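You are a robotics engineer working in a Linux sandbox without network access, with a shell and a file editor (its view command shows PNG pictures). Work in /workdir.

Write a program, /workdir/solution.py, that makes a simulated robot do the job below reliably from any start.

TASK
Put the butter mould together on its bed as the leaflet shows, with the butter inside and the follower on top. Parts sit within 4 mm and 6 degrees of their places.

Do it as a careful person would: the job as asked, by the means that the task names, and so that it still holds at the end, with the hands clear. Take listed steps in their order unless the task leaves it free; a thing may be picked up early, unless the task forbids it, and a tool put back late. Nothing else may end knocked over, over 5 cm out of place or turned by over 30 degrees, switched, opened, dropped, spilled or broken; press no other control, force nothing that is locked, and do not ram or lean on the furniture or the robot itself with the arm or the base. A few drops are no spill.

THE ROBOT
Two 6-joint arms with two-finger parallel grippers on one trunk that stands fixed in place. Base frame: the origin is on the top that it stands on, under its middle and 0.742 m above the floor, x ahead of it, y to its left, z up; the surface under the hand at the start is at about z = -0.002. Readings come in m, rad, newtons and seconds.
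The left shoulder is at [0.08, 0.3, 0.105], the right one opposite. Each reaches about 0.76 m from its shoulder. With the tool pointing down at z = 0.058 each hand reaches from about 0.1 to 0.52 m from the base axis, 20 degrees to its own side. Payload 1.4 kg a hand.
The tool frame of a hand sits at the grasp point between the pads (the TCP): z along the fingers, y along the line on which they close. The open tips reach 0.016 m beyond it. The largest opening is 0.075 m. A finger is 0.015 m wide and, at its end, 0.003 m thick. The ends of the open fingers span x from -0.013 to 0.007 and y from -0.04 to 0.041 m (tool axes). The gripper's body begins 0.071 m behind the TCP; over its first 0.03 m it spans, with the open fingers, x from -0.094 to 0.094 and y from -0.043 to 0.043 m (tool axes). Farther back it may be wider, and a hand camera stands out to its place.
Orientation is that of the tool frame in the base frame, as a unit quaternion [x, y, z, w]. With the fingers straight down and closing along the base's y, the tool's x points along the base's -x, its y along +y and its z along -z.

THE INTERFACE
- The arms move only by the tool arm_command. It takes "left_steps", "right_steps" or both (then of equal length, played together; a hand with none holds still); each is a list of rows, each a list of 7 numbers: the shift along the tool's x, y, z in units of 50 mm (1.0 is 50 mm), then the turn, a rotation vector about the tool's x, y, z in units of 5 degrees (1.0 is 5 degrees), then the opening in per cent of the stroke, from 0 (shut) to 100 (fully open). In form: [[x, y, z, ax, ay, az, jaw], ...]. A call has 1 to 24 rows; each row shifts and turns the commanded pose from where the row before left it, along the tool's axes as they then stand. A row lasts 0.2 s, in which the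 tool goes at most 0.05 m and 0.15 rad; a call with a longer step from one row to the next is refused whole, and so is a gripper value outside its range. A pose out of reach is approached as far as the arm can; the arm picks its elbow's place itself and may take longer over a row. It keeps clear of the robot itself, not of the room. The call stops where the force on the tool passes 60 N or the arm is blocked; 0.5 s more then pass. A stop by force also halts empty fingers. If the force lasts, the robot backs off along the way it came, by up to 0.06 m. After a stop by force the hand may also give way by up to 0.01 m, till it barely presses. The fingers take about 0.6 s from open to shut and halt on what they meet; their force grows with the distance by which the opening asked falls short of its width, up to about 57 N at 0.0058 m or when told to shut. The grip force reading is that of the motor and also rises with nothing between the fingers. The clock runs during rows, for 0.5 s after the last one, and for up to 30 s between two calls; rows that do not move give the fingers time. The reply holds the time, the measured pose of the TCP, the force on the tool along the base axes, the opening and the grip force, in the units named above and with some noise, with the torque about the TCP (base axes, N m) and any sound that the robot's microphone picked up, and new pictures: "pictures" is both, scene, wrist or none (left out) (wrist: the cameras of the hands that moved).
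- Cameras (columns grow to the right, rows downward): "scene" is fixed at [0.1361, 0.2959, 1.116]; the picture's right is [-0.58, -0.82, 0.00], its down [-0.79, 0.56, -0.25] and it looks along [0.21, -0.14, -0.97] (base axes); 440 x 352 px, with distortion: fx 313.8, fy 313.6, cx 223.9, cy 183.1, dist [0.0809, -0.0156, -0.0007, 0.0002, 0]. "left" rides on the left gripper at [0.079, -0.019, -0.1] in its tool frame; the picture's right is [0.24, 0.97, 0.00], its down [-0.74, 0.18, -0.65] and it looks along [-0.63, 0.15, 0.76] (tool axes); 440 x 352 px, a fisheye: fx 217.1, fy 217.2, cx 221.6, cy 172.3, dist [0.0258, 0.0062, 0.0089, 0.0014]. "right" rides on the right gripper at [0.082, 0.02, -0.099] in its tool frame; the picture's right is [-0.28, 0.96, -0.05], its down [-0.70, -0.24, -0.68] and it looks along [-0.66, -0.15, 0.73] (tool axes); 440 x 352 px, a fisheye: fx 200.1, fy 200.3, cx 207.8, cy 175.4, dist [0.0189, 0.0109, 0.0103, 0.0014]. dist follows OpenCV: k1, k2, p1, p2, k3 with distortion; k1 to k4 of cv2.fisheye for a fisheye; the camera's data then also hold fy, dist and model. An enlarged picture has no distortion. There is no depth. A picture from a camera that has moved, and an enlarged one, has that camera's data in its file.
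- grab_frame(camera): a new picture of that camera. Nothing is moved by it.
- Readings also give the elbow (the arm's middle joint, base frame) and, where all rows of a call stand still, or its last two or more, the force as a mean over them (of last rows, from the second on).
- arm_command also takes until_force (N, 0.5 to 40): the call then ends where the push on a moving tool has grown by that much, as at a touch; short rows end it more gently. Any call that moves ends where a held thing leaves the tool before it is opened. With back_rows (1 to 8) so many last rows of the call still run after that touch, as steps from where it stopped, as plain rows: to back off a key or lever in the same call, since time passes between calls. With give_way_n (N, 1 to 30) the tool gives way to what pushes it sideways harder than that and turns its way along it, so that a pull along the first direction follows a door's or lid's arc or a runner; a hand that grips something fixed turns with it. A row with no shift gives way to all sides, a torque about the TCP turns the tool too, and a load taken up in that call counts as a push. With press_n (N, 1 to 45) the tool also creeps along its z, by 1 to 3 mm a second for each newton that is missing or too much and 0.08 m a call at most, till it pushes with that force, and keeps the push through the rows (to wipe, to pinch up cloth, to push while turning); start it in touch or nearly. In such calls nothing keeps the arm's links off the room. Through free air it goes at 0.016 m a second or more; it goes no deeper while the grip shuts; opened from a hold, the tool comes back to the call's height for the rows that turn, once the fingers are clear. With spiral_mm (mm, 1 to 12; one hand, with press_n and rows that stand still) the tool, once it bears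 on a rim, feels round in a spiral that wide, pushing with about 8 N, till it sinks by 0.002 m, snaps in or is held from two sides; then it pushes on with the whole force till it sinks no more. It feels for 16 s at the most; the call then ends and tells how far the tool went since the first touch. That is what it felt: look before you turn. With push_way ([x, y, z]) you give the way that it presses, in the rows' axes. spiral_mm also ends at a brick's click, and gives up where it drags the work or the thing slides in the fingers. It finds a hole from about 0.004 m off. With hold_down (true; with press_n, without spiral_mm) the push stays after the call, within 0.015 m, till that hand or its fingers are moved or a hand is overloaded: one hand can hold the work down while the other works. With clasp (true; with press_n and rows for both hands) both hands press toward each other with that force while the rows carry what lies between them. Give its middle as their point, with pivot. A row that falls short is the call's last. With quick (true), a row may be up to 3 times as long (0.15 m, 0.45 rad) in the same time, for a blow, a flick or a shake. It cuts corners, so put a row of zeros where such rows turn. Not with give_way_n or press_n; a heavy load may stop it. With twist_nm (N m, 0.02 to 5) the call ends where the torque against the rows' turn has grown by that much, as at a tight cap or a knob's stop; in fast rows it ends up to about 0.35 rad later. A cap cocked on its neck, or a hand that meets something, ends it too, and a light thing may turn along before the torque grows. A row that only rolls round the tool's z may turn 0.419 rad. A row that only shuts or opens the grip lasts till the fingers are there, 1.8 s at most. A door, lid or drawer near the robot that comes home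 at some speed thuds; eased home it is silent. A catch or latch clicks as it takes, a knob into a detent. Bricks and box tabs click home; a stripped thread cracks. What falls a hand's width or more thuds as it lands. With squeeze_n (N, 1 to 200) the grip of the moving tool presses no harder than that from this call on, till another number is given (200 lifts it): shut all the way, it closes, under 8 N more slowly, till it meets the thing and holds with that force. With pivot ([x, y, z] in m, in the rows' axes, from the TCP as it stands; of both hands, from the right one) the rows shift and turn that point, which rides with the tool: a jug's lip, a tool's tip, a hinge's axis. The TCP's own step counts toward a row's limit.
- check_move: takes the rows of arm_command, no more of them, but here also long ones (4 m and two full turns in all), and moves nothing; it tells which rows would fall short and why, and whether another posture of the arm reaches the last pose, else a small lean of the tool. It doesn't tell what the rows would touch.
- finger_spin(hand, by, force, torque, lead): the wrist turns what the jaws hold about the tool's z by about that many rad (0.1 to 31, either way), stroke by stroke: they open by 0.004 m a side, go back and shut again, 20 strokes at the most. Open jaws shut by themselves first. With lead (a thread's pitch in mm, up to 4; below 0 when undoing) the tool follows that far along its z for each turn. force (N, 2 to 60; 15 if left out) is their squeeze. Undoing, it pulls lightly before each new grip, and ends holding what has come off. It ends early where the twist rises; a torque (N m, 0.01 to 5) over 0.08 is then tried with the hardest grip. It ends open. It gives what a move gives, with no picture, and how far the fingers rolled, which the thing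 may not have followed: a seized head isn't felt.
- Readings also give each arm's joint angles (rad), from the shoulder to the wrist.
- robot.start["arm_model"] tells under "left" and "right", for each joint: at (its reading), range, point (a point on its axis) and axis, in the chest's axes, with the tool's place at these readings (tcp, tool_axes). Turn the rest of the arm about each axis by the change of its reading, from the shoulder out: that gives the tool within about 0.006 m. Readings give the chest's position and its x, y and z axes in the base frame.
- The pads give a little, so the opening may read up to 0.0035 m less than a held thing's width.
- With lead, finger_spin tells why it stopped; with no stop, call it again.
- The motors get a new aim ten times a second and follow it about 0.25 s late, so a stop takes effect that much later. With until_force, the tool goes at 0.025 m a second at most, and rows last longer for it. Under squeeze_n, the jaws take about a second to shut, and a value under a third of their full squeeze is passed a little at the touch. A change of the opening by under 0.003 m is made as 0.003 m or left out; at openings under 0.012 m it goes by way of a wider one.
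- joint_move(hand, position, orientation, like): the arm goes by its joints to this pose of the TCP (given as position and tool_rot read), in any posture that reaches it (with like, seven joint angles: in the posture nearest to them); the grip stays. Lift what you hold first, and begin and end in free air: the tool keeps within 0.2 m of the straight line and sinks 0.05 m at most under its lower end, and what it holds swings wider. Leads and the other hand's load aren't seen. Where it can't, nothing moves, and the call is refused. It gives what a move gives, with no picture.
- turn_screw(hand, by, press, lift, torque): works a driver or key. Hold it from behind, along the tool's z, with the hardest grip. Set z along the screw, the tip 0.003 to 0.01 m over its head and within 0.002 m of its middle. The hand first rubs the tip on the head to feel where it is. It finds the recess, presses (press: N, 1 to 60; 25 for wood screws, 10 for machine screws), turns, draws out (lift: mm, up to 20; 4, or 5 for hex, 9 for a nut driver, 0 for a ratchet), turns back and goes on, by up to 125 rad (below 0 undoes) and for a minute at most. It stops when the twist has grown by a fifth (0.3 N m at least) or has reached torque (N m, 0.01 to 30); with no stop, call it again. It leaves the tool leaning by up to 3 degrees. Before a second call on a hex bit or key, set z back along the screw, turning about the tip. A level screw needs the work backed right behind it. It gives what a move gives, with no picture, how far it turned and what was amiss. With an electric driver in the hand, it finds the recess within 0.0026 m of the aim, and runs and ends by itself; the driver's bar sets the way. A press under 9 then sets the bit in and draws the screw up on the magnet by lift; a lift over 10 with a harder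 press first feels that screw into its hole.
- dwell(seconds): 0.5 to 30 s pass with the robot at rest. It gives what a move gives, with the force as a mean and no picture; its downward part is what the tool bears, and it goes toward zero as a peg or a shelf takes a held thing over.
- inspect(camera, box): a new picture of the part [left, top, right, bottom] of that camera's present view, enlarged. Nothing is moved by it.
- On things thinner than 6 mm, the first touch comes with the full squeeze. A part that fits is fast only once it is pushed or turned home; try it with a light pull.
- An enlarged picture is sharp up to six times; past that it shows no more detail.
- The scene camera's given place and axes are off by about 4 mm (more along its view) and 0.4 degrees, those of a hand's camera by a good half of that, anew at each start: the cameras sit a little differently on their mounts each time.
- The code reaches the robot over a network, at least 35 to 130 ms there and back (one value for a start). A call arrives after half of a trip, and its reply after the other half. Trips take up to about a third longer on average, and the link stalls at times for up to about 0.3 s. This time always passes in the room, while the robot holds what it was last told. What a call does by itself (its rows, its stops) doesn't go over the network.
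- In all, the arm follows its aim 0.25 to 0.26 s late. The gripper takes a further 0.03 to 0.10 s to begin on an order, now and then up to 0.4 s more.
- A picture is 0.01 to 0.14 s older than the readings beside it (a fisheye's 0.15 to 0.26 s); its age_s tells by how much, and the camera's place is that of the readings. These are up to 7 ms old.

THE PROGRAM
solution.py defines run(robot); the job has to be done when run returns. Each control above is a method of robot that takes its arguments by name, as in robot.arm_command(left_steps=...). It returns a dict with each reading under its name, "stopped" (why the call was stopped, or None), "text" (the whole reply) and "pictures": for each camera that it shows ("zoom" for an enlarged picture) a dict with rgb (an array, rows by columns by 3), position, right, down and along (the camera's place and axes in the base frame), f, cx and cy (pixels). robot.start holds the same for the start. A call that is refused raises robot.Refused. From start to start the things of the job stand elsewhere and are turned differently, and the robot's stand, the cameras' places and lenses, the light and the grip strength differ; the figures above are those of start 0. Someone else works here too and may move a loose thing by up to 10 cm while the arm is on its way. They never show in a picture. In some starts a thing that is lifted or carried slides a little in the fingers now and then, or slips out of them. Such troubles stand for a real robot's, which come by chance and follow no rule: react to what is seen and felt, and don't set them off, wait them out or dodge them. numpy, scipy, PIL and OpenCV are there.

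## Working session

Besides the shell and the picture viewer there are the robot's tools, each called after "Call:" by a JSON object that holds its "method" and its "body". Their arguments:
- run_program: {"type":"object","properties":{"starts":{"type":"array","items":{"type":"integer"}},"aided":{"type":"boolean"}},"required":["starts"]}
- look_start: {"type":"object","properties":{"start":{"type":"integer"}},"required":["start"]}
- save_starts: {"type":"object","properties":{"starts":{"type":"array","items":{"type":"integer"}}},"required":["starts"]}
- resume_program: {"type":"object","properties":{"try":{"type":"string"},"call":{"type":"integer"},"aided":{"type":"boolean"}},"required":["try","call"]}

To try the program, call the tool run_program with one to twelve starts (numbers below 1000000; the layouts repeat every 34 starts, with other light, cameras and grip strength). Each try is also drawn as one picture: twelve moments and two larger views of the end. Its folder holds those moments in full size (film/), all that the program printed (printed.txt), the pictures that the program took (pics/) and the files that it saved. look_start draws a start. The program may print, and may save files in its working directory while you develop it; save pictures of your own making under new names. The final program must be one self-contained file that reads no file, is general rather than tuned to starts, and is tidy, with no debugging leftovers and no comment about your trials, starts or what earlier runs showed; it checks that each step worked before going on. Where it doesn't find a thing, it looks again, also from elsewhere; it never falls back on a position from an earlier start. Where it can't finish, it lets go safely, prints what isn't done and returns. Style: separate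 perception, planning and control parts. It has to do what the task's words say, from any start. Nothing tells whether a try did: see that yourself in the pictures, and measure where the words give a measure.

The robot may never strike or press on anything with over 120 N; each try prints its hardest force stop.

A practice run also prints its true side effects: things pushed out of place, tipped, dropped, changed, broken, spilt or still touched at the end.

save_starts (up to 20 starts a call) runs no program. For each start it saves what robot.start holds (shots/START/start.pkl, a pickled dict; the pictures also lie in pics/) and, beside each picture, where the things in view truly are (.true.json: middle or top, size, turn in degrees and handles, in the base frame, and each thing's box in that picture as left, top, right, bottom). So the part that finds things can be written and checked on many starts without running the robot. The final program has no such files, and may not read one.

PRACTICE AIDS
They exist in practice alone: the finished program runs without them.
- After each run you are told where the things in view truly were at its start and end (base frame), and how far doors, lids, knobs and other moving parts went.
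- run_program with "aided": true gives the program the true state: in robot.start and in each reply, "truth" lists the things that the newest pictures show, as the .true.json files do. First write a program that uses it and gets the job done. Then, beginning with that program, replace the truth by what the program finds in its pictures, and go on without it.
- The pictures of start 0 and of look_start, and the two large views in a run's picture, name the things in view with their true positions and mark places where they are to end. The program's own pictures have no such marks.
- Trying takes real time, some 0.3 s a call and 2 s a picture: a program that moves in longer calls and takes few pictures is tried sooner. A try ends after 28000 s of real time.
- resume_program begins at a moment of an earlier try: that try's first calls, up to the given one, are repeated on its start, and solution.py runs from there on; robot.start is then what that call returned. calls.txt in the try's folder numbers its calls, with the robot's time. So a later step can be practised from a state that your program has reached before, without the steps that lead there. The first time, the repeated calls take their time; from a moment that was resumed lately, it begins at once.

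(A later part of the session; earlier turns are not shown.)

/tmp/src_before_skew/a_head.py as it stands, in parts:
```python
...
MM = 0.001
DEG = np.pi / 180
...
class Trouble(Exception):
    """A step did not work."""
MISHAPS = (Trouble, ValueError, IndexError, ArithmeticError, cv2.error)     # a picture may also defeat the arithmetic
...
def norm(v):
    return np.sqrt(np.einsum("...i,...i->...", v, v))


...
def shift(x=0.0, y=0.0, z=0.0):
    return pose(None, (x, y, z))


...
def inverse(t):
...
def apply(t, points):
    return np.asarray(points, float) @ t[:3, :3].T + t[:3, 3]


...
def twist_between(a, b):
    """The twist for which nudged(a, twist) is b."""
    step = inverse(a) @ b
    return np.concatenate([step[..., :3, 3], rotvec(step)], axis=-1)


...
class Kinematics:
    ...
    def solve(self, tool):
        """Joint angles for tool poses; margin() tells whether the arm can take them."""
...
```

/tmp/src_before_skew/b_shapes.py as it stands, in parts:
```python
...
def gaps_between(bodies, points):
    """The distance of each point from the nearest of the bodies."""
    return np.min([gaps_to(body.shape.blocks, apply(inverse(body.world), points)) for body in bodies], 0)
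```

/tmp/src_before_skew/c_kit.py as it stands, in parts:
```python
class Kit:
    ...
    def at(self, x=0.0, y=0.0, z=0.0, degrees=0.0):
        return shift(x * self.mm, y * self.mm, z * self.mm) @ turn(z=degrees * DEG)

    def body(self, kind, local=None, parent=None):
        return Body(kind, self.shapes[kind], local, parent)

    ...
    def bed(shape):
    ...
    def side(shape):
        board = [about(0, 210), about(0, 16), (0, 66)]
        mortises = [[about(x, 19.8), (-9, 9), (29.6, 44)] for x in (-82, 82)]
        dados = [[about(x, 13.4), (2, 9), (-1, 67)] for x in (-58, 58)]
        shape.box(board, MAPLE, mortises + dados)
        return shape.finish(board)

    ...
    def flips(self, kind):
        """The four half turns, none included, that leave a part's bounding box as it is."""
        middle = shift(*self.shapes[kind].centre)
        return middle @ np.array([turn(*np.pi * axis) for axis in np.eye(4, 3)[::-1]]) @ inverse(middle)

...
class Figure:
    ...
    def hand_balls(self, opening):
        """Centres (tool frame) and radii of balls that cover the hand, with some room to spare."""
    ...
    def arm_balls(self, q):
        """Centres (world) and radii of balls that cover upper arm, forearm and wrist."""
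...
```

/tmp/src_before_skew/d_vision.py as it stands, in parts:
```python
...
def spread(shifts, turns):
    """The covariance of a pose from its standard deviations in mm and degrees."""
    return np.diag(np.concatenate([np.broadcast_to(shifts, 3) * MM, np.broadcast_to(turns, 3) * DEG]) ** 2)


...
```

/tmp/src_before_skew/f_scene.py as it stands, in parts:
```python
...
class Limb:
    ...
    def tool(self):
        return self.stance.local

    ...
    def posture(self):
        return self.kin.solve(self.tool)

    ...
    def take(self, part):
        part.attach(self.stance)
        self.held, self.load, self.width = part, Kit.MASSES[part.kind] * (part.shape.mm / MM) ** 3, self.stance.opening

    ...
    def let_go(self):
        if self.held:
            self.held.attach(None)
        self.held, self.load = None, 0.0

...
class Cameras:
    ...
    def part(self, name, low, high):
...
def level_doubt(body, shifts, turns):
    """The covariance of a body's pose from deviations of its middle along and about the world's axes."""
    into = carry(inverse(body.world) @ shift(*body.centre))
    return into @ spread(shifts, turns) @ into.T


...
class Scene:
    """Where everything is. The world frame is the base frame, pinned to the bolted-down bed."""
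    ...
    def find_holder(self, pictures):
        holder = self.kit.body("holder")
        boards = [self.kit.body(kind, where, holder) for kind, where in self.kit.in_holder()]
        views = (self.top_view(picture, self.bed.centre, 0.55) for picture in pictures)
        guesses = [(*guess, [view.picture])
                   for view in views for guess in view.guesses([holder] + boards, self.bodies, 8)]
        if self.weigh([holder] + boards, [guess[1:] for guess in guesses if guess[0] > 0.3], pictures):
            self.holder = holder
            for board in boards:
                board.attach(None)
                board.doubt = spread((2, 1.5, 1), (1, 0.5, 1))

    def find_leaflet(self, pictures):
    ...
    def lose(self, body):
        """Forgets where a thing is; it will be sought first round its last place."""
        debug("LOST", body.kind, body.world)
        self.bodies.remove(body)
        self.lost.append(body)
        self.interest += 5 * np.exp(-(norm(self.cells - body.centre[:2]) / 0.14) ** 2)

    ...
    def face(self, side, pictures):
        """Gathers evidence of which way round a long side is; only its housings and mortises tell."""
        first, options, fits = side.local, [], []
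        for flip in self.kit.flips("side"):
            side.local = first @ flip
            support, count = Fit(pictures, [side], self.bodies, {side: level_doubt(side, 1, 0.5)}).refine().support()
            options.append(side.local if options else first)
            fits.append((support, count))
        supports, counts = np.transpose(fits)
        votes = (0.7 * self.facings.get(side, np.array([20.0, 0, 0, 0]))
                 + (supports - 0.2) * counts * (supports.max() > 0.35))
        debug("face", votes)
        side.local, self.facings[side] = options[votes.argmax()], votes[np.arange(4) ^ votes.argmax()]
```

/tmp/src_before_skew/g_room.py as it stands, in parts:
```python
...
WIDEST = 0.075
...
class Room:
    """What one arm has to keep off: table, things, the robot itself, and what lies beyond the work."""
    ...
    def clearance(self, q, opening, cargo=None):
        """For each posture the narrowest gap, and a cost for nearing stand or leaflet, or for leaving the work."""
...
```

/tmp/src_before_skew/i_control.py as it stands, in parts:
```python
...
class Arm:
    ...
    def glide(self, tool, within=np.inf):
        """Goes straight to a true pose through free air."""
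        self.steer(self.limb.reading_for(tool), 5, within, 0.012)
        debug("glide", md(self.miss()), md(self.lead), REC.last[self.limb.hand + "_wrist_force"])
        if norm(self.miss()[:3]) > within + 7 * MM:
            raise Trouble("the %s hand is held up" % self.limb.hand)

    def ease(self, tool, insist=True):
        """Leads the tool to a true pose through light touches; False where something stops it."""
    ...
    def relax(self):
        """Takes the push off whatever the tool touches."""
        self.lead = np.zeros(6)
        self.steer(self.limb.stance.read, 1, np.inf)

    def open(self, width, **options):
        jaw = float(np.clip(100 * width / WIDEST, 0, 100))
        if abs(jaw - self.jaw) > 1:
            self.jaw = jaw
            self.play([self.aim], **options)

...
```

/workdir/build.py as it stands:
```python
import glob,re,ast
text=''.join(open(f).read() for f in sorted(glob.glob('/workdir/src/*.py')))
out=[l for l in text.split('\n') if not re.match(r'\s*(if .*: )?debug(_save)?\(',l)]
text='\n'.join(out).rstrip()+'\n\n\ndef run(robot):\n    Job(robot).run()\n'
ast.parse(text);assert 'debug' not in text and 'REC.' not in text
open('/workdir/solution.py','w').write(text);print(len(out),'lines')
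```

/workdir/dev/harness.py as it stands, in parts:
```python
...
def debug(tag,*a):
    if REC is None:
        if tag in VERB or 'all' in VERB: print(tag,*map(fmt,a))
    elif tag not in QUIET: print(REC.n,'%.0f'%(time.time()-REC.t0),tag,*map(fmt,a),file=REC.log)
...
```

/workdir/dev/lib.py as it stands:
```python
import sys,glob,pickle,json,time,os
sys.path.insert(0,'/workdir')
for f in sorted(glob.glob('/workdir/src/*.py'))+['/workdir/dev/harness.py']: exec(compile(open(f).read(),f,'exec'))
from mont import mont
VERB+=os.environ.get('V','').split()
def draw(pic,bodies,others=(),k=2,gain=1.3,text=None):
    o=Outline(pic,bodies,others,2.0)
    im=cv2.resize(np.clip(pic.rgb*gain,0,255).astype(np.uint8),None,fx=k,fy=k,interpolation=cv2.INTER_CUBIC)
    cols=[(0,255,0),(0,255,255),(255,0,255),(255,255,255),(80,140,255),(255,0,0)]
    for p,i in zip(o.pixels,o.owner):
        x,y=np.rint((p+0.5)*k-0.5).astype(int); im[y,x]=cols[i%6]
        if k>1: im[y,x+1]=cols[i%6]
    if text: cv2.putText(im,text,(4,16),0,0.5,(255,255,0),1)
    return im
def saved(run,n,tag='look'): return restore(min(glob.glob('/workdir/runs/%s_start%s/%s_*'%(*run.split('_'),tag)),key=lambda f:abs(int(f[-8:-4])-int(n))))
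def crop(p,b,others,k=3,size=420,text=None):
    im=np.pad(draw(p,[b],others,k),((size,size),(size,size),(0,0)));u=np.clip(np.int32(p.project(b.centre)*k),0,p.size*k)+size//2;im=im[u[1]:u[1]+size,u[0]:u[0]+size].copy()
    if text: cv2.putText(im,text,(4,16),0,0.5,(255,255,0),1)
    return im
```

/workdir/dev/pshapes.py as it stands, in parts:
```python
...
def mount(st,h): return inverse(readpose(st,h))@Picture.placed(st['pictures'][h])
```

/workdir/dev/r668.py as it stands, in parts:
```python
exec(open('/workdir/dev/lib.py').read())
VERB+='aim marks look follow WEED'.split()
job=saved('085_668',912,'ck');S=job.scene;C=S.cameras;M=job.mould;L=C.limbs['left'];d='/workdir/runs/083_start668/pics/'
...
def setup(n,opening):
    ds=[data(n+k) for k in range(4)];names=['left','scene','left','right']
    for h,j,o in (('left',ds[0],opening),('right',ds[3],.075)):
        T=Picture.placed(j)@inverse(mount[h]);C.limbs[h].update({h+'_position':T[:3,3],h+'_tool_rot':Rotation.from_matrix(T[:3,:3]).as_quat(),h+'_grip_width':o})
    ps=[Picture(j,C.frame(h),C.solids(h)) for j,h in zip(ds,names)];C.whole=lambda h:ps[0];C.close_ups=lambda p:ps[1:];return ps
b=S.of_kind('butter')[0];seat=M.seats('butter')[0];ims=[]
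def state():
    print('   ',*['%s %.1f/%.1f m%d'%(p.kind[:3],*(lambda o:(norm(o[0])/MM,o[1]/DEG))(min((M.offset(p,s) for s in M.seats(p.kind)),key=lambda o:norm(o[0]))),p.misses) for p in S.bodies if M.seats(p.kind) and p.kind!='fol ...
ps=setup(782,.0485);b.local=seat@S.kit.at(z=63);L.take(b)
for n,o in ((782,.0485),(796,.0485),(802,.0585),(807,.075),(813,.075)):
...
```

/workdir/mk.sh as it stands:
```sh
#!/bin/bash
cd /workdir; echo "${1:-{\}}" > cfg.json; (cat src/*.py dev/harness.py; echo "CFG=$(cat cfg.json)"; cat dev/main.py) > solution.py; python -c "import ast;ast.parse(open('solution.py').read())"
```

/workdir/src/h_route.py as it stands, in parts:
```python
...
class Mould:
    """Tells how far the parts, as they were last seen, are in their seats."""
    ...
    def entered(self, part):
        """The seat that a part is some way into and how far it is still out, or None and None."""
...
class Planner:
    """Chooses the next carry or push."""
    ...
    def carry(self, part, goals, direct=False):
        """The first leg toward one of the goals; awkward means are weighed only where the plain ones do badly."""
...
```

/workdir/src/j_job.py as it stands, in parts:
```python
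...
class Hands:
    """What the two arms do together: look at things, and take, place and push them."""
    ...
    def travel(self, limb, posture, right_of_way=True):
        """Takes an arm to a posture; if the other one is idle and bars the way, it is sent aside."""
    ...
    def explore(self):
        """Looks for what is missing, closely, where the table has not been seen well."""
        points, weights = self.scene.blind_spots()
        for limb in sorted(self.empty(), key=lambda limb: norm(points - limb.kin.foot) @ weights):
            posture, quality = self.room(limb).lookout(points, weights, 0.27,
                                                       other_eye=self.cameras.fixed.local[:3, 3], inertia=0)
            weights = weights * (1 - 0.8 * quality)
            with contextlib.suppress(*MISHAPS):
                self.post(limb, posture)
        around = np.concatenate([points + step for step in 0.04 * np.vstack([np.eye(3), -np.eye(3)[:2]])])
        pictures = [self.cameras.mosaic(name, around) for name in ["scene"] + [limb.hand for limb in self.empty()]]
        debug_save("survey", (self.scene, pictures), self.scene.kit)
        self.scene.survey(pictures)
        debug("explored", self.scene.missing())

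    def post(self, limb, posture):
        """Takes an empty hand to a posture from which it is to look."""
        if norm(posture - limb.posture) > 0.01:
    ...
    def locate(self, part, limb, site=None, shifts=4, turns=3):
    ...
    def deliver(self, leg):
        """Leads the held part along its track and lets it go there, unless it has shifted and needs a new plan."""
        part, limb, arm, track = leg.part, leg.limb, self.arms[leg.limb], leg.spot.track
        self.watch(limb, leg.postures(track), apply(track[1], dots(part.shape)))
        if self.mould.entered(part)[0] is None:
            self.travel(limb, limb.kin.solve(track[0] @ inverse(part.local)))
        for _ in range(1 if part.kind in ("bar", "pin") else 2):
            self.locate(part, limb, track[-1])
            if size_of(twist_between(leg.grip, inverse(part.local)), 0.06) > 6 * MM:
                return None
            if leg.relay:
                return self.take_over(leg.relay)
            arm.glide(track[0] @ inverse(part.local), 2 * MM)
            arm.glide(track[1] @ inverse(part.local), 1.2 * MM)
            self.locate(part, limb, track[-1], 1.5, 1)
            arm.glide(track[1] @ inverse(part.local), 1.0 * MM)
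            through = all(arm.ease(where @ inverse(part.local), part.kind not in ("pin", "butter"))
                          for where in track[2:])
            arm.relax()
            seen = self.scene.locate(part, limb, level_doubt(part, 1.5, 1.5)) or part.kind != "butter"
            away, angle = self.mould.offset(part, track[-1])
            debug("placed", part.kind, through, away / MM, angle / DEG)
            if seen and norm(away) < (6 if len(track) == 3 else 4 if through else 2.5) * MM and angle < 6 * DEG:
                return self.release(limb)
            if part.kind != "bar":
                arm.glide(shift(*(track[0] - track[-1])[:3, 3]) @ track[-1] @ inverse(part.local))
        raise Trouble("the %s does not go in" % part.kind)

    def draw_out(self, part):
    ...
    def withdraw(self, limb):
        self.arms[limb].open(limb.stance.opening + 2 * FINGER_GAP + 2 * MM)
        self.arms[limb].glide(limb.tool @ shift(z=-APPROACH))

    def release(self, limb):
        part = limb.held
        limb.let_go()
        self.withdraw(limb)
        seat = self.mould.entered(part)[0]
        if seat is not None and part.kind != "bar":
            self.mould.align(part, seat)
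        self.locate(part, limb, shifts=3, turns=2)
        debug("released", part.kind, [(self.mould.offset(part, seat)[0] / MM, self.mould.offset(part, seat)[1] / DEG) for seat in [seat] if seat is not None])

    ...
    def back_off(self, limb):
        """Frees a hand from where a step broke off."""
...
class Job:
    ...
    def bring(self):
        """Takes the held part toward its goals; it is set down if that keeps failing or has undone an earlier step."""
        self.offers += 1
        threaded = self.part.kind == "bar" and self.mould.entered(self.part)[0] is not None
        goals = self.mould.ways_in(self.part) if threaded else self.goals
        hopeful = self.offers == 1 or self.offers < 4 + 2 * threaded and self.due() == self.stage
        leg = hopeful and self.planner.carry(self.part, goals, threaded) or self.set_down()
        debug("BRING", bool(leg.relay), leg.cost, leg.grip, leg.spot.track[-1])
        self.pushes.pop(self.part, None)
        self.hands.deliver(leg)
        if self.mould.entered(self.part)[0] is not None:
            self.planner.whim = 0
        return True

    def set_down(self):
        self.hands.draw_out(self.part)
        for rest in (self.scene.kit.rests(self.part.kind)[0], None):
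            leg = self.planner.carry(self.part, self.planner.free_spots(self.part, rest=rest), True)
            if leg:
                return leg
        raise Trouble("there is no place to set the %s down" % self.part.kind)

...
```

```bash
cd /workdir && cat > dev/r668b.py <<'EOF'
src=open('/workdir/dev/r668.py').read().split("ps=setup(782")[0].replace("VERB+='aim marks look follow WEED'.split()","")
exec(src)
ps=setup(782,.0485);b.local=seat@S.kit.at(z=63);L.take(b)
B=inverse(S.bed.local)
for n,o in ((782,.0485),(796,.0485)):
    ps=setup(n,o);print('==',n,S.locate(b,L,level_doubt(b,3,2),seat if n==782 else None));state()
    print('tool in bed',np.round(B@L.tool,3)); print('grip',np.round(inverse(b.local),3)); print('butter',np.round(B@b.world,3))
T0=L.tool.copy()
L.let_go()
bodies=[x for x in S.bodies if x is not b and x.kind!='leaflet']
def report(T,o):
    balls=L.figure.hand_balls(o);c=apply(T,balls[:,:3]);out=[]
    for x in bodies:
        g=gaps_between([x],c)-balls[:,3];i=g.argmin()
        if g[i]<0.02: out.append('%s %.1f @%s'%(x.kind,g[i]/MM,np.round(balls[i]/MM).astype(int)))
    q=L.kin.solve(T);cc,rr=L.figure.arm_balls(q[None])
    for x in bodies:
        g=gaps_between([x],cc[0])-rr;i=g.argmin()
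        if g[i]<0.02: out.append('ARM %s %.1f @%d'%(x.kind,g[i]/MM,i))
    print(out)
for z in np.arange(0,0.051,0.01): report(T0@shift(z=-z),.0585)
ps=setup(802,.0585);print('tool 802',np.round(B@L.tool,3));report(L.tool,.0585)
print('cam',apply(B@T0,L.figure.mount[:3,3]),apply(B@L.tool,L.figure.mount[:3,3]))
EOF
timeout 300 python dev/r668b.py
```

```text
== 782 True
    sid 0.3/0.3 m0 sid 0.5/0.3 m0 end 0.6/0.5 m0 end 0.1/0.3 m0 but 60.2/1.9 m0 bar 0.9/0.4 m0 bar 1.1/1.3 m0 pin 0.6/0.0 m0 pin 0.2/0.0 m0
tool in bed [[ 0.5   0.01 -0.87  0.01]
 [ 0.01 -1.   -0.01 -0.  ]
 [-0.87 -0.   -0.5   0.09]
 [ 0.    0.    0.    1.  ]]
grip [[ 0.5   0.01 -0.87  0.01]
 [-0.02 -1.   -0.03  0.  ]
 [-0.87  0.03 -0.5   0.03]
 [ 0.    0.    0.    1.  ]]
butter [[ 1.    0.   -0.   -0.  ]
 [-0.    1.   -0.03 -0.  ]
 [ 0.    0.03  1.    0.06]
 [ 0.    0.    0.    1.  ]]
== 796 True
    sid 0.3/0.4 m0 sid 0.7/0.3 m0 end 0.6/0.5 m0 end 0.1/0.3 m0 but 33.9/7.8 m0 bar 1.1/0.4 m0 bar 1.1/1.3 m1 pin 0.6/0.0 m0 pin 0.2/0.0 m0
tool in bed [[ 0.5   0.02 -0.87  0.01]
 [ 0.01 -1.   -0.01  0.  ]
 [-0.87  0.   -0.5   0.07]
 [ 0.    0.    0.    1.  ]]
grip [[ 0.49  0.01 -0.87  0.01]
 [-0.12 -0.99 -0.07  0.  ]
 [-0.86  0.14 -0.48  0.03]
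 [ 0.    0.    0.    1.  ]]
butter [[ 1.   -0.01 -0.01  0.  ]
 [ 0.01  0.99 -0.13  0.01]
 [ 0.01  0.13  0.99  0.03]
 [ 0.    0.    0.    1.  ]]
['side -1.4 @[ 6 31 14  2]', 'side -1.5 @[  6 -31  14   2]', 'end 14.3 @[  5  35 -26   9]']
['side 3.6 @[ 6 31 14  2]', 'side 3.4 @[  6 -31  14   2]', 'end 16.0 @[  6  33 -14   6]']
['side 8.5 @[ 6 31 14  2]', 'side 8.4 @[  6 -31  14   2]', 'end 17.7 @[ 6 32 -4  4]']
['side 13.5 @[ 6 31 14  2]', 'side 13.4 @[  6 -31  14   2]', 'end 19.1 @[  6 -32   4   3]']
['side 18.5 @[ 6 31 14  2]', 'side 18.3 @[  6 -31  14   2]']
[]
tool 802 [[ 0.44  0.03 -0.9   0.05]
 [ 0.01 -1.   -0.03  0.  ]
 [-0.9  -0.   -0.44  0.1 ]
 [ 0.    0.    0.    1.  ]]
[]
cam [0.14 0.03 0.05] [0.17 0.03 0.07]
```

```bash
cd /workdir && python - <<'EOF'
import cv2,glob,numpy as np
d='runs/083_start668/pics/'
ims=[]
for n in (796,799,802,805):
    f=glob.glob(d+'%d_*.png'%n)[0];im=cv2.imread(f);im=cv2.resize(im,(560,448));cv2.putText(im,str(n),(5,20),0,0.7,(0,0,255),2);ims.append(im)
cv2.imwrite('/tmp/a.png',np.vstack([np.hstack(ims[:2]),np.hstack(ims[2:])]))
EOF
```

```text
(no output)
```

View /tmp/a.png

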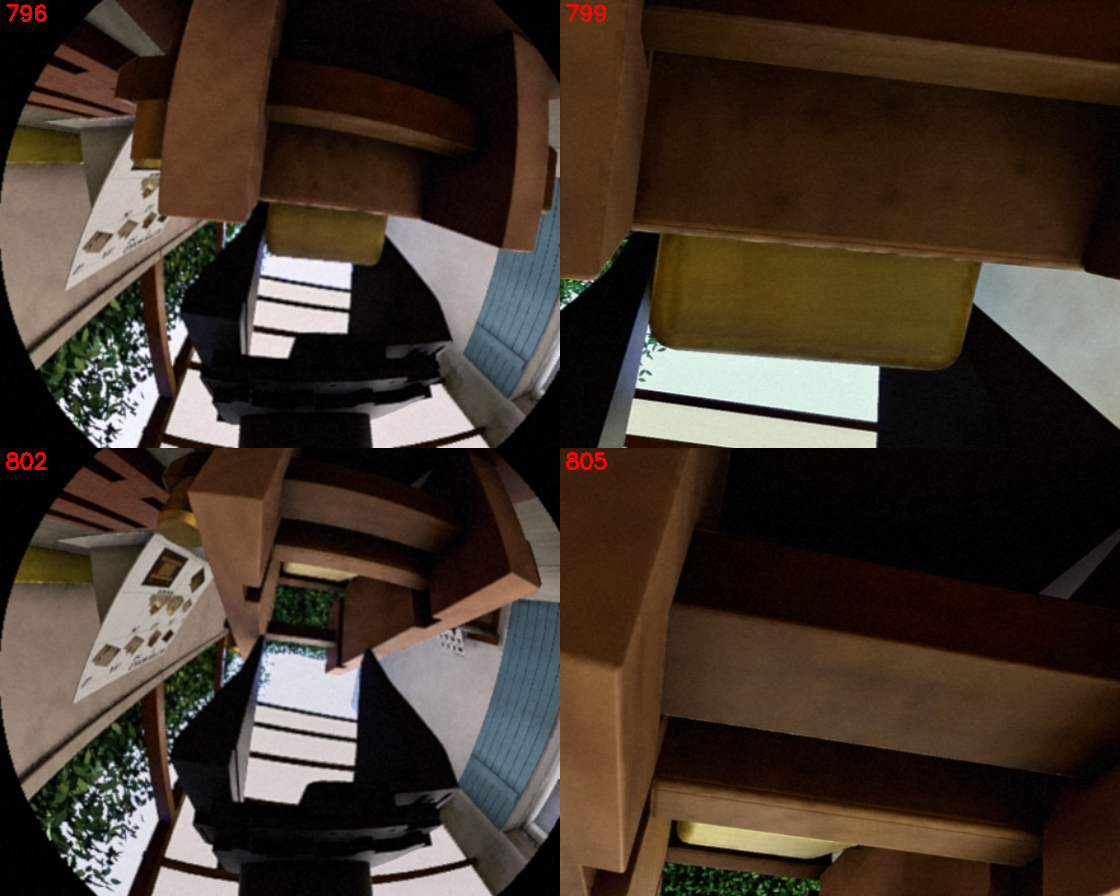

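```bash
cd /workdir && python - <<'EOF'
import re
def sub(f,a,b):
    s=open(f).read();assert s.count(a)==1,(f,a,s.count(a));open(f,'w').write(s.replace(a,b))
f='src/f_scene.py'
sub(f,'''                board.doubt = spread((2, 1.5, 1), (1, 0.5, 1))
''','''                board.doubt, self.facings[board] = spread((2, 1.5, 1), (1, 0.5, 1)), np.array([20.0, 0])
''')
sub(f,'''        """Gathers evidence of which way round a long side is; only its housings and mortises tell."""
        first, options, fits = side.local, [], []
        for flip in self.kit.flips("side"):
''','''        """Gathers evidence of which way round a long side is; only its housings and mortises tell.

        Those that were found in the holder stand upright; one that has fallen may also be upside down.
        """
        first, options, fits, votes = side.local, [], [], self.facings.get(side, np.array([20.0, 0, 0, 0]))
        for flip in self.kit.flips("side")[:len(votes)]:
''')
sub(f,'''        votes = (0.7 * self.facings.get(side, np.array([20.0, 0, 0, 0]))
                 + (supports - 0.2) * counts * (supports.max() > 0.35))
''','''        votes = 0.7 * votes + (supports - 0.2) * counts * (supports.max() > 0.35)
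''')
sub(f,'votes[np.arange(4) ^ votes.argmax()]','votes[np.arange(len(votes)) ^ votes.argmax()]')
f='src/i_control.py'
sub(f,'''        """Goes straight to a true pose through free air."""
''','''        """Goes straight to a true pose through free air."""
        if norm(twist_between(self.limb.tool, tool)[3:]) > 50 * DEG:
            raise Trouble("the %s hand would have to swing round" % self.limb.hand)
''')
f='src/j_job.py'
sub(f,'''                arm.glide(shift(*(track[0] - track[-1])[:3, 3]) @ track[-1] @ inverse(part.local))
        raise Trouble("the %s does not go in" % part.kind)
''','''                tool = track[-1] @ inverse(part.local) if angle < 30 * DEG else limb.tool
                arm.glide(shift(*(track[0] - track[-1])[:3, 3]) @ tool)
        raise Trouble("the %s does not go in" % part.kind)

    def abandon(self, leg):
        """Lowers a part that cannot be made out in the hand till it meets the table, and lets go of it."""
        limb, arm, track = leg.limb, self.arms[leg.limb], leg.spot.track
        self.travel(limb, limb.kin.solve(track[0] @ leg.grip))
        arm.ease(shift(z=-0.01) @ track[-1] @ leg.grip, False)
        arm.relax()
        limb.let_go()
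        self.scene.lose(leg.part)
        self.withdraw(limb)
''')
sub(f,'''        part = limb.held
        limb.let_go()
        self.withdraw(limb)
''','''        part = limb.held
        if part.kind == "butter" and self.mould.entered(part)[0] is not None:
            self.clear_rim(limb)
        limb.let_go()
        self.withdraw(limb)
''')
sub(f,'''    def release(self, limb):
''','''    def clear_rim(self, limb):
        """Keeps the fingertips above the mould's rim; if they opened inside it, they would lift the mould."""
        gap = Room(self.scene, limb, limb.held).clearance(limb.posture[None], WIDEST)[0][0]
        debug("rim", gap / MM)
        if gap < 2.5 * MM:
            self.arms[limb].glide(shift(z=min(4 * MM - gap, 10 * MM)) @ limb.tool, 1.2 * MM)

    def release(self, limb):
''')
sub(f,'''        self.pushes.pop(self.part, None)
        self.hands.deliver(leg)
''','''        self.pushes.pop(self.part, None)
        (self.hands.deliver if self.offers < 7 + 2 * threaded else self.hands.abandon)(leg)
''')
sub(f,'''            with contextlib.suppress(*MISHAPS):
                if limb.held:
                    self.hands.deliver(self.set_down())
            with contextlib.suppress(*MISHAPS):
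                if limb.held and self.mould.entered(limb.held)[0] is not None:
                    self.hands.release(limb)
                self.hands.back_off(limb)
''','''            with contextlib.suppress(*MISHAPS):
                if limb.held:
                    self.hands.deliver(self.set_down())
            with contextlib.suppress(*MISHAPS):
                if limb.held and self.mould.entered(limb.held)[0] is not None:
                    self.hands.release(limb)
                elif limb.held:
                    self.hands.abandon(self.set_down())
                self.hands.back_off(limb)
''')
EOF
grep -h "placed butter\|released butter" runs/0[5-8]*/log.txt | cut -c1-150 | tail -90
```

```text
144 362 released butter [[[1.74 0.30 0.36] 0.71]]
319 549 placed butter True [0.54 0.14 0.56] 0.11
325 557 released butter [[[-1.16 1.29 0.37] 0.45]]
98 303 released butter []
186 409 released butter []
286 531 placed butter True [-0.01 -0.53 -0.06] 0.36
292 540 released butter [[[-0.29 0.16 0.19] 0.79]]
138 362 placed butter True [0.03 -0.32 -0.21] 0.46
144 369 released butter [[[-0.54 1.43 0.42] 1.81]]
122 331 placed butter True [0.36 0.42 0.48] 0.23
128 338 released butter [[[0.34 0.03 0.45] 0.45]]
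346 573 placed butter True [1.27 -0.01 0.17] 0.44
352 580 released butter [[[0.86 0.22 0.35] 0.83]]
229 463 placed butter True [-1.50 -0.02 0.39] 0.40
235 470 released butter [[[2.54 -1.65 0.35] 1.57]]
247 478 placed butter True [2.30 -3.64 -0.33] 0.85
272 513 placed butter True [1.16 -2.77 -0.14] 0.65
278 520 released butter [[[-0.54 -3.32 0.35] 0.72]]
957 1966 placed butter True [-0.29 -0.22 -0.05] 0.10
963 1974 released butter [[[-0.40 0.00 0.71] 1.05]]
915 2098 placed butter True [-0.71 0.95 0.63] 0.67
921 2105 released butter []
997 2209 placed butter True [0.36 -0.13 -0.50] 0.40
1003 2220 released butter [[[1.12 1.71 -0.01] 1.79]]
1118 2227 placed butter True [0.52 0.77 0.08] 0.08
1124 2235 released butter [[[1.65 -0.10 0.03] 1.26]]
1245 2662 placed butter True [-0.02 -0.60 -0.37] 0.55
1251 2670 released butter [[[-1.96 0.38 -0.09] 0.27]]
850 1721 placed butter True [0.72 -0.33 -0.02] 0.12
856 1732 released butter [[[1.03 -0.22 -0.04] 0.16]]
733 1472 placed butter True [0.29 0.65 0.82] 0.51
739 1478 released butter []
825 1595 placed butter True [-0.62 -0.94 -0.00] 0.19
831 1606 released butter [[[-5.29 -0.99 -1.01] 1.96]]
978 2322 placed butter True [0.74 0.85 1.16] 1.28
984 2332 released butter [[[1.41 0.51 -0.05] 1.15]]
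840 2000 placed butter True [-0.09 -0.15 0.59] 0.42
846 2010 released butter [[[-1.13 0.43 -0.12] 2.07]]
1129 2164 placed butter True [0.13 -0.30 0.23] 0.30
1135 2175 released butter [[[0.16 1.59 0.05] 1.20]]
1089 1995 placed butter True [0.30 1.60 0.85] 1.76
1095 2002 released butter [[[-1.78 -1.94 0.23] 0.98]]
846 1666 placed butter True [0.95 -0.48 -0.13] 0.59
852 1674 released butter [[[-1.54 0.68 -0.02] 0.72]]
755 1449 placed butter True [0.24 -0.45 0.85] 0.21
761 1461 released butter [[[0.35 -0.53 -0.12] 1.66]]
829 1687 placed butter True [0.39 0.18 0.11] 0.19
835 1697 released butter [[[2.43 2.61 0.50] 0.33]]
950 1888 placed butter True [-0.84 -1.02 1.98] 1.61
956 1895 released butter [[[1.59 -0.76 -0.05] 1.24]]
742 1468 placed butter True [0.07 -0.17 1.29] 0.35
748 1478 released butter [[[0.49 -1.06 0.37] 1.32]]
699 1441 placed butter True [-0.33 -0.79 -0.01] 0.15
705 1453 released butter [[[2.30 0.62 -0.09] 1.19]]
913 1756 placed butter True [-0.81 -0.83 -0.80] 1.96
919 1764 released butter [[[0.29 0.28 -0.04] 0.47]]
777 1553 placed butter True [-0.50 1.10 0.45] 0.22
783 1561 released butter [[[-0.78 0.82 -0.04] 1.52]]
781 1544 placed butter True [-1.37 -1.57 2.82] 0.38
786 1552 released butter []
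934 1752 placed butter True [0.10 -0.58 1.15] 0.55
940 1762 released butter [[[-1.86 -0.51 -0.16] 1.30]]
903 1826 placed butter True [-0.69 -0.76 -0.01] 1.60
909 1835 released butter [[[-4.16 -0.79 -0.67] 2.17]]
820 1631 placed butter True [-0.99 -0.45 0.73] 0.22
826 1638 released butter []
926 1771 placed butter True [-0.11 -0.87 -0.20] 2.82
932 1781 released butter [[[-0.71 -1.20 -0.01] 2.21]]
772 1480 placed butter True [1.42 1.08 2.94] 0.80
778 1489 released butter [[[0.13 0.35 0.46] 1.48]]
788 1564 placed butter True [1.20 0.53 -0.07] 1.93
794 1574 released butter [[[-0.34 0.72 0.22] 0.32]]
883 1945 placed butter True [-0.30 -0.21 -0.19] 1.15
889 1952 released butter [[[0.29 0.13 0.35] 0.71]]
772 1485 placed butter True [-0.49 -0.35 0.87] 0.93
778 1500 released butter [[[1.44 1.19 0.16] 1.29]]
774 1600 placed butter True [0.55 0.30 0.58] 0.33
780 1611 released butter [[[-0.19 0.03 -0.05] 0.20]]
737 1405 placed butter True [0.56 0.44 -0.32] 2.26
743 1417 released butter [[[-1.61 -1.38 -0.60] 0.15]]
842 1350 placed butter True [0.57 0.35 -0.09] 0.91
848 1358 released butter [[[-1.57 1.36 -0.28] 2.39]]
1003 1707 placed butter True [0.48 -0.68 0.14] 0.52
1009 1716 released butter [[[-0.46 1.21 0.00] 1.92]]
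906 1501 placed butter True [-1.28 -0.30 0.93] 0.55
912 1507 released butter []
999 1635 placed butter True [-0.57 0.74 -1.75] 0.87
1005 1645 released butter [[[0.54 0.24 0.17] 1.53]]
1443 2774 placed butter True [1.09 0.63 -0.28] 0.26
1449 2784 released butter [[[2.52 -1.71 0.07] 1.74]]
```

View /workdir/start0/pics/000_scene.png

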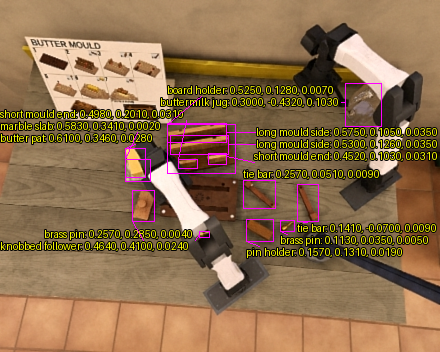

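```bash
cd /workdir && grep -n "clear_rim\|abandon\|swing round" src/*.py && grep -n "facings" src/*.py dev/harness.py dev/main.py; python build.py && python dev/flake.py; cat dev/main.py; grep -n "butter" runs/085_start668/log.txt | cut -c1-200 | tail -40
```

```text
src/i_control.py:123:            raise Trouble("the %s hand would have to swing round" % self.limb.hand)
src/j_job.py:217:    def abandon(self, leg):
src/j_job.py:247:    def clear_rim(self, limb):
src/j_job.py:257:            self.clear_rim(limb)
src/j_job.py:462:        (self.hands.deliver if self.offers < 7 + 2 * threaded else self.hands.abandon)(leg)
src/j_job.py:485:                    self.hands.abandon(self.set_down())
src/f_scene.py:190:        self.lost, self.facings, self.random = [], {}, np.random.default_rng(0)
src/f_scene.py:301:                board.doubt, self.facings[board] = spread((2, 1.5, 1), (1, 0.5, 1)), np.array([20.0, 0])
src/f_scene.py:581:        first, options, fits, votes = side.local, [], [], self.facings.get(side, np.array([20.0, 0, 0, 0]))
src/f_scene.py:590:        side.local, self.facings[side] = options[votes.argmax()], votes[np.arange(len(votes)) ^ votes.argmax()]
dev/harness.py:31:Job.stage=None;Hands.butter_slips=0;Hands.butter_lack=0.0;Limb.setbacks=[];Scene.facings={};Kinematics.offsets=np.zeros(6);Shape.hue=Hue(WHITE)
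3325 lines
unused attrs set()
unused defs {'pin', 'bar', 'follower'}
unused globals set()
def report(job):
    S=job.scene;o=[]
    for p in S.bodies:
        seat,out=job.mould.entered(p)
        if seat is not None: a,g=job.mould.offset(p,seat);o.append('%s %.1f/%.1f'%(p.kind[:3],norm(a)/MM,g/DEG))
    debug('END',S.bed.local,S.kit.scale,*o)
def run(robot):
    global REC
    cfg=CFG
    REC=robot=Rec(robot)
    try:
        if cfg.get('resume'):
            job=restore(glob.glob('/workdir/'+cfg['resume'])[0]);REC.n=int(cfg['resume'][-8:-4])
        else:
            job=Job(robot)
            if not cfg.get("nosurvey"): job.hands.survey()
        if cfg.get('hook'): exec(open('/workdir/dev/'+cfg['hook']).read(),dict(globals(),job=job,cfg=cfg))
        for _ in range(cfg.get('steps',job.MOST_STEPS)):
            debug_save('ck',job,job.scene.kit)
            if cfg.get('until')=='survey' and not (job.scene.missing() and job.looks>0): break
            if cfg.get('until','survey')!='survey' and cfg['until'] not in job.mould.undone(): break
            if REC.n>cfg.get('cap',2200): debug('FAIL','cap');break
            if not job.attempt(): break
    except Exception as e:
        debug('FAIL',traceback.format_exc());print(REC.n,repr(e))
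    json.dump(REC.truths,open('truth.json','w'))
    job.finish()
    if job.scene.bed: report(job)
    debug('TIME','real %.0f wait %.0f sim %.0f'%(time.time()-REC.t0,REC.wait,REC.t))
928:719 1231 route butter 0.96 1 1 [[0 61 0]]
929:719 1231 route butter 1.26 1 1 [[0 118 0]]
930:719 1240 route butter 16.25 581 22 [[0 143 67] [0 22 4]]
931:719 1240 SHOVE butter 16.25 3.16 left <610.0 437.2 6.5 -9.4 0.4 -94.7> <619.6 474.0 6.5 -9.7 2.3 -117.3>
938:726 1259 look butter  4 0.68 530 0.97 1.00 all 0.63 body [0.02 0.24 -0.02 0.21 0.05 -0.01] hand [0.57 0.54 0.22 0.01 0.04 -0.11]
970:747 1280 look butter  4 0.62 580 0.97 0.97 all 0.58 body [17.60 10.68 -1.83 3.53 -0.67 20.82] hand [-1.17 -0.71 0.27 0.15 -0.10 0.13]
972:747 1288 route butter 15.89 581 23 [[0 145 304] [0 22 4]]
973:747 1289 route butter 1.28 1 1 [[0 113 0]]
974:747 1290 route butter 1.03 1 1 [[0 58 0]]
975:747 1298 route butter 15.89 581 20 [[0 145 315] [0 22 4]]
976:747 1298 SHOVE butter 15.89 3.53 left <619.5 450.0 5.0 -7.3 0.3 -96.3> <630.3 486.3 5.0 -7.6 1.8 -118.9>
983:754 1318 look butter  4 0.64 547 0.98 1.00 all 0.62 body [0.16 0.10 -0.37 0.38 0.14 0.13] hand [0.46 0.63 -0.04 -0.07 -0.01 0.08]
1013:773 1338 look butter  4 0.63 626 0.97 1.00 all 0.59 body [-7.18 0.90 -6.50 5.18 4.40 5.88] hand [-0.68 -0.14 0.24 0.05 -0.13 -0.00]
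1015:773 1339 route butter 13.18 5 5 [[0 109 4]]
1016:773 1341 route butter 7.58 581 6 [[0 109 84] [0 22 4]]
1017:773 1341 LEG butter left 7.58 <16.4 0.0 31.2 163.1 0.0 -76.1> <633.3 488.8 -1.1 0.3 -0.6 -113.1> <170.0 -40.0 -1.1 0.0 0.0 45.0>
1026:780 1356 look butter  3 0.62 391 0.59 1.00 all 0.57 body [0.37 -0.10 1.43 0.57 -0.22 -0.29] hand [0.42 -0.59 1.85 0.00 0.07 -0.02]
1034:787 1362 look butter  3 0.60 268 0.58 1.00 all 0.54 body [-0.62 0.02 -0.56 -0.63 0.32 0.24] hand [1.18 -1.72 -1.91 0.25 0.03 0.10]
1055:883 1457 look butter held 4 0.49 197 0.82 1.00 all 0.43 body [-2.77 0.42 1.39 1.87 0.04 -0.62] hand [1.76 -1.47 0.90 0.16 0.08 -0.05]
1056:883 1458 route butter 4.58 581 6 [[0 54 58] [0 22 4]]
1066:891 1482 look butter held 4 0.67 171 0.86 1.00 all 0.67 body [4.07 -0.73 1.39 -1.86 1.02 -0.11] hand [0.57 0.23 -0.04 -0.02 0.03 -0.04]
1076:899 1492 look butter held 3 0.68 148 0.89 1.00 all 0.68 body [0.32 0.01 0.00 -0.34 -0.01 -0.10] hand [-0.37 -0.14 0.25 0.04 -0.02 0.04]
1086:906 1501 look butter held 3 0.60 148 0.87 1.00 all 0.60 body [-2.82 0.47 0.37 0.07 -0.09 -0.39] hand [0.38 -0.09 -0.45 -0.03 0.03 -0.04]
1087:906 1501 placed butter True [-1.28 -0.30 0.93] 0.55
1092:912 1507 look butter  4 0.80 261 0.79 1.00 all 0.80 body [0.58 -0.21 -0.73 0.23 -0.23 0.07] hand [-0.13 -0.51 -0.70 -0.04 -0.07 -0.12]
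1093:912 1507 released butter []
1094:912 1507 route butter 1.36 5 5 [[0 22 4]]
1095:912 1507 LEG butter left 1.36 <3.7 -0.0 45.5 -177.3 0.0 31.3> <139.7 -70.9 -0.9 0.0 -0.3 29.6> <366.8 261.2 54.5 -0.0 -0.0 -130.6>
1104:920 1521 look butter  3 0.64 280 0.95 1.00 all 0.64 body [0.59 -0.05 0.50 -0.31 0.41 -0.12] hand [-0.09 -0.07 0.19 0.02 -0.02 -0.02]
1109:924 1525 look butter  3 0.62 286 0.96 1.00 all 0.62 body [0.04 0.06 0.14 0.09 -0.03 0.03] hand [0.05 -0.01 0.14 0.01 -0.01 -0.03]
1123:967 1574 look butter held 3 0.57 258 0.89 1.00 all 0.57 body [0.97 -1.82 0.67 -0.36 -0.40 0.13] hand [-0.07 0.25 -0.14 -0.06 -0.02 0.01]
1124:967 1574 route butter 1.17 5 5 [[0 54 4]]
1131:973 1592 look butter held 4 0.58 389 0.86 1.00 all 0.52 body [-1.55 -0.76 -6.02 -0.50 1.47 -0.30] hand [0.37 -0.64 -0.22 0.14 0.05 0.21]
1132:973 1593 route butter 0.77 5 3 [[0 54 2]]
1139:978 1603 look butter held 4 0.58 384 0.87 1.00 all 0.53 body [-0.04 -0.06 -0.07 0.01 0.05 0.12] hand [0.19 0.03 -0.10 0.12 0.01 0.11]
1147:985 1614 look butter held 4 0.57 382 0.86 1.00 all 0.52 body [-0.07 0.01 -0.07 -0.02 0.00 -0.12] hand [0.17 -0.06 -0.26 -0.02 0.07 0.02]
1166:999 1635 look butter held 4 0.49 227 0.74 0.84 all 0.48 body [-0.23 0.38 -6.52 0.44 0.51 -0.07] hand [0.02 0.20 0.01 0.02 0.15 -0.08]
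1167:999 1635 placed butter True [-0.57 0.74 -1.75] 0.87
1172:1005 1645 look butter  4 0.60 279 0.76 0.76 all 0.52 body [0.51 0.21 0.17 -0.07 0.07 1.53] hand [-0.26 0.27 0.29 -0.10 0.17 -0.22]
1173:1005 1645 released butter [[[0.54 0.24 0.17] 1.53]]
```

```bash
cd /workdir && cat dev/h_butter.py dev/h_short.py; cat dev/harness.py | head -90; grep -n "END\|TIME" runs/084_start670/log.txt runs/085_start668/log.txt runs/085_start676/log.txt | cut -c1-250
```

```text
_und=Mould.undone
Mould.undone=lambda self:[k for k in _und(self) if k=='butter']
job.checked=True
job.hands.examine0=job.hands.examine
Hands.examine=(lambda f:lambda self,parts:f(self,parts) if parts else [])(Hands.examine)
del job.hands.examine0
H=job.hands;limb=H.limbs['left'];arm=H.arms[limb];kin=limb.kin
def show(t): debug('X',t,md(twist_between(arm.aim,limb.stance.read)),{k:v for k,v in REC.last.items() if not k.startswith(('left_','right_','chest','truth','pict','text'))},REC.last['text'][:300].replace('\n','|'))
arm.visit([(0,0.6,0.5,1.0,0,0)]);show('a')
for d in (2,4,10,30):
    T=arm.aim
    arm.play([shift(x=0.001*k*d/3)@T for k in (1,2,3,3)]);show(d)
    arm.play([shift(x=0.001*k*d/3)@T for k in (2,1,0,0)]);show('back')
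arm.aim=limb.stance.read
arm.visit([(0,0.3,1.4,1.5,0,0)]);show('b')
for d in (2,3,6):
    T=arm.aim
    arm.play([T@turn(y=DEG*k*d/3) for k in (1,2,3,3)]);show(d)
    arm.play([T@turn(y=DEG*k*d/3) for k in (2,1,0,0)]);show('back')

# ---------------- dev harness ----------------
import glob, pickle, time, os, json, io, traceback, zlib
np.set_printoptions(precision=2,suppress=True,linewidth=200)
_KITS={}
class _P(pickle.Pickler):
    def persistent_id(s,o):
        if isinstance(o,type) and globals().get(o.__name__) is o and o.__name__ not in('Rotation','ConvexHull'): return ('cls',o.__name__)
        if isinstance(o,Rec): return ('robot',)
        if s.kit is not None:
            if o is s.kit: return ('kit',float(o.scale))
            if isinstance(o,Shape):
                for k,v in s.kit.shapes.items():
                    if v is o: return ('shape',float(s.kit.scale),k)
    def reducer_override(s,o):
        if isinstance(o,Picture):
            d={k:v for k,v in o.__dict__.items() if k not in('smooth','ground')}
            return (_PicMaker,(),d)
        return NotImplemented
class _PicMaker:
    def __setstate__(s,d):
        s.__dict__.update(d);s.smooth=cv2.GaussianBlur(s.rgb.astype(np.uint16)<<8,(0,0),0.7);s.__class__=Picture
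class _U(pickle.Unpickler):
    def persistent_load(s,p):
        if p[0]=='cls': return globals()[p[1]]
        if p[0]=='robot': return REC
        if p[1] not in _KITS: _KITS[p[1]]=Kit(p[1])
        return _KITS[p[1]] if p[0]=='kit' else _KITS[p[1]].shapes[p[2]]
def save(path,o,kit=None):
    b=io.BytesIO();p=_P(b);p.kit=kit;p.dump(o);open(path,'wb').write(zlib.compress(b.getvalue(),1))
Job.stage=None;Hands.butter_slips=0;Hands.butter_lack=0.0;Limb.setbacks=[];Scene.facings={};Kinematics.offsets=np.zeros(6);Shape.hue=Hue(WHITE)
def restore(path):
    o=_U(io.BytesIO(zlib.decompress(open(path,'rb').read()))).load();S=o[0] if isinstance(o,tuple) else getattr(o,'scene',None)
    if isinstance(S,Scene):
        for a,b in zip(S.cameras.stand,robot_stand()): a.shape=b.shape
    return o
class Rec:
    def __init__(s,robot,n=0):
        s.r=robot;s.start=robot.start;s.Refused=robot.Refused;s.n=n;s.t=robot.start.get('time',0);s.t0=time.time();s.log=open('log.txt','w',buffering=1);s.truths=[(0,robot.start.get('truth'))];s.k=0;s.wait=0
    def __getattr__(s,name):
        f=getattr(s.r,name)
        def call(**k):
            t=time.time();r=f(**k);s.n+=1;s.wait+=time.time()-t;s.t=r.get('time',s.t);s.last=r
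            if r.get('truth'): s.truths.append((s.n,r['truth']))
            if r.get('stopped'): debug('STOPPED',r['stopped'])
            if name=='arm_command' and any(w in r['text'] for w in ('short','reach','clear')): debug('TEXT',*[l for l in r['text'].split('\n') if any(w in l for w in ('short','reach','clear'))])
            for key in r:
                if 'sound' in key and r[key]: debug('SOUND',r[key])
            return r
        return call
REC=None;VERB=[];QUIET={'ev','seek','leaf','top'}
def fmt(x):
    if isinstance(x,(float,np.floating)): return '%.2f'%x
    if isinstance(x,np.ndarray) and x.shape==(4,4): return '<%s>'%' '.join('%.1f'%v for v in [*x[:3,3]/MM,*rotvec(x)/DEG])
    if isinstance(x,(np.ndarray,tuple,list)): return '['+' '.join(fmt(v) for v in x)+']'
    return str(x)
def md(t): return np.asarray(t)/np.array([MM]*3+[DEG]*3)
def debug(tag,*a):
    if REC is None:
        if tag in VERB or 'all' in VERB: print(tag,*map(fmt,a))
    elif tag not in QUIET: print(REC.n,'%.0f'%(time.time()-REC.t0),tag,*map(fmt,a),file=REC.log)
def debug_save(tag,o,kit):
    if REC is not None: save('%s_%04d.pkl'%(tag,REC.n),o,kit)
def _cal_state(s,d):
    s.__dict__.update(d)
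    if 'lessons' in d: return
    s.lessons={};k=0
    for i,((q,lin,*_),rows) in enumerate(zip(d['seen'],d['rows'])):
        v=d['values'][k:k+len(rows)];k+=len(rows);read=s.kin.forward(q);J=s.kin.jacobian(q)
        unitp=J*np.array([0,1,1.5,4,4,4])*2*DEG*(read[2,:3]@J[:3]);load=(lin[:,12:18]*unitp).sum()/(unitp**2).sum()
        u,R=s.features(read,load)
        if len(rows): s.lessons[i]=np.column_stack([R[:len(rows),:6],rows@R[:,6:],v-rows@u])
    s.digest()
Calibration.__setstate__=_cal_state
runs/084_start670/log.txt:174:145 316 END <330.7 -216.2 16.1 0.0 0.0 -79.6> 0.96
runs/084_start670/log.txt:175:145 316 TIME real 316 wait 240 sim 187
runs/085_start668/log.txt:1294:1108 1817 END <366.8 261.2 20.0 -0.0 -0.0 -130.6> 0.96 sid 0.2/0.1 sid 0.7/0.5 end 0.6/0.0 end 0.0/0.0 but 0.6/1.5 bar 0.7/0.3 bar 0.6/0.7 pin 0.7/0.0 pin 0.5/0.0 fol 0.5/0.6
runs/085_start668/log.txt:1295:1108 1817 TIME real 1817 wait 1495 sim 1239
runs/085_start676/log.txt:1579:1457 2798 END <317.7 -20.9 20.1 0.0 0.0 171.5> 1.05 sid 0.8/0.4 sid 0.3/0.3 end 1.4/1.1 bar 1.8/0.4 bar 1.9/0.4 end 0.2/0.3 pin 0.0/0.0 pin 0.6/0.0 but 3.0/1.7
runs/085_start676/log.txt:1580:1457 2798 TIME real 2798 wait 2050 sim 1729
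```

```bash
cd /workdir && cat > dev/h_rim.py <<'EOF'
_und=Mould.undone
Mould.undone=lambda self:[k for k in _und(self) if k in ('side','end','butter')]
G=Planner.carry.__globals__;_g=G['grips']
def _deep(kit,kind,figure,need=0):
    out=_g(kit,kind,figure,max(need,kind=='butter'))
    return [w for w in out if 0.79<w[2]<0.81] if kind=='butter' else out
G['grips']=_deep
Planner.DEAR=14.0
_loc=Scene.locate;_ab=Hands.abandon;ST={'blind':True}
def _locate(self,body,limb,doubt,site=None):
    if ST['blind'] and body is limb.held and body.kind=='end': return False
    return _loc(self,body,limb,doubt,site)
def _abandon(self,leg):
    debug('ABANDON',leg.spot.track[-1]);ST['blind']=False;_ab(self,leg)
Scene.locate=_locate;Hands.abandon=_abandon
EOF
./mk.sh '{"cap":750,"hook":"h_rim.py","until":"butter"}'
```

```text
(no output)
```

Call:
{"method": "run_program", "body": {"starts": [670]}}

```text
start 670: the program ran to its end; ended at 555 s after 497 calls; force stops 0; side effects: none; picture: runs/087_start670/film.png
truly, at the start (base frame, m): long mould side middle [0.572, -0.258, 0.035], turned -83.0 degrees; short mould end middle [0.508, -0.214, 0.031], turned 97.0 degrees; tie bar middle [0.184, -0.17, 0.011], turned 97.0 degrees; brass pin middle [0.172, -0.424, 0.006], turned -161.0 degrees; long mould side middle [0.618, -0.252, 0.035], turned -83.0 degrees; short mould end middle [0.521, -0.316, 0.031], turned 97.0 degrees; tie bar middle [0.527, -0.521, 0.011], turned 142.0 degrees; brass pin middle [0.38, -0.422, 0.006], turned 30.0 degrees; butter pat middle [0.381, 0.151, 0.021], turned 60.0 degrees; knobbed follower middle [0.151, -0.056, 0.024], turned -119.0 degrees; pin holder middle [0.293, -0.434, 0.015], turned -79.0 degrees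; butter mould leaflet middle [0.589, 0.181, 0.136], turned -87.0 degrees; marble slab middle [0.365, 0.01, 0.004], turned -96.0 degrees
truly, at the end (base frame, m): long mould side middle [0.303, -0.221, 0.044], turned -80.0 degrees; short mould end middle [0.327, -0.162, 0.047], turned 11.0 degrees; tie bar middle [0.184, -0.17, 0.011], turned 97.0 degrees; brass pin middle [0.172, -0.424, 0.006], turned -161.0 degrees; long mould side middle [0.371, -0.209, 0.044], turned 100.0 degrees; short mould end middle [0.347, -0.268, 0.047], turned -170.0 degrees; tie bar middle [0.527, -0.521, 0.011], turned 142.0 degrees; brass pin middle [0.38, -0.422, 0.006], turned 30.0 degrees; butter pat middle [0.338, -0.214, 0.042], turned 100.0 degrees; knobbed follower middle [0.151, -0.056, 0.024], turned -119.0 degrees; pin holder middle [0.293, -0.434, 0.015], turned -79.0 degrees; board holder middle [0.567, -0.258, 0.008], turned -83.0 degrees; marble slab middle [0.365, 0.01, 0.004], turned -96.0 degrees; butter mould leaflet middle [0.589, 0.181, 0.136], turned -87.0 degrees
The mould is put together.
```

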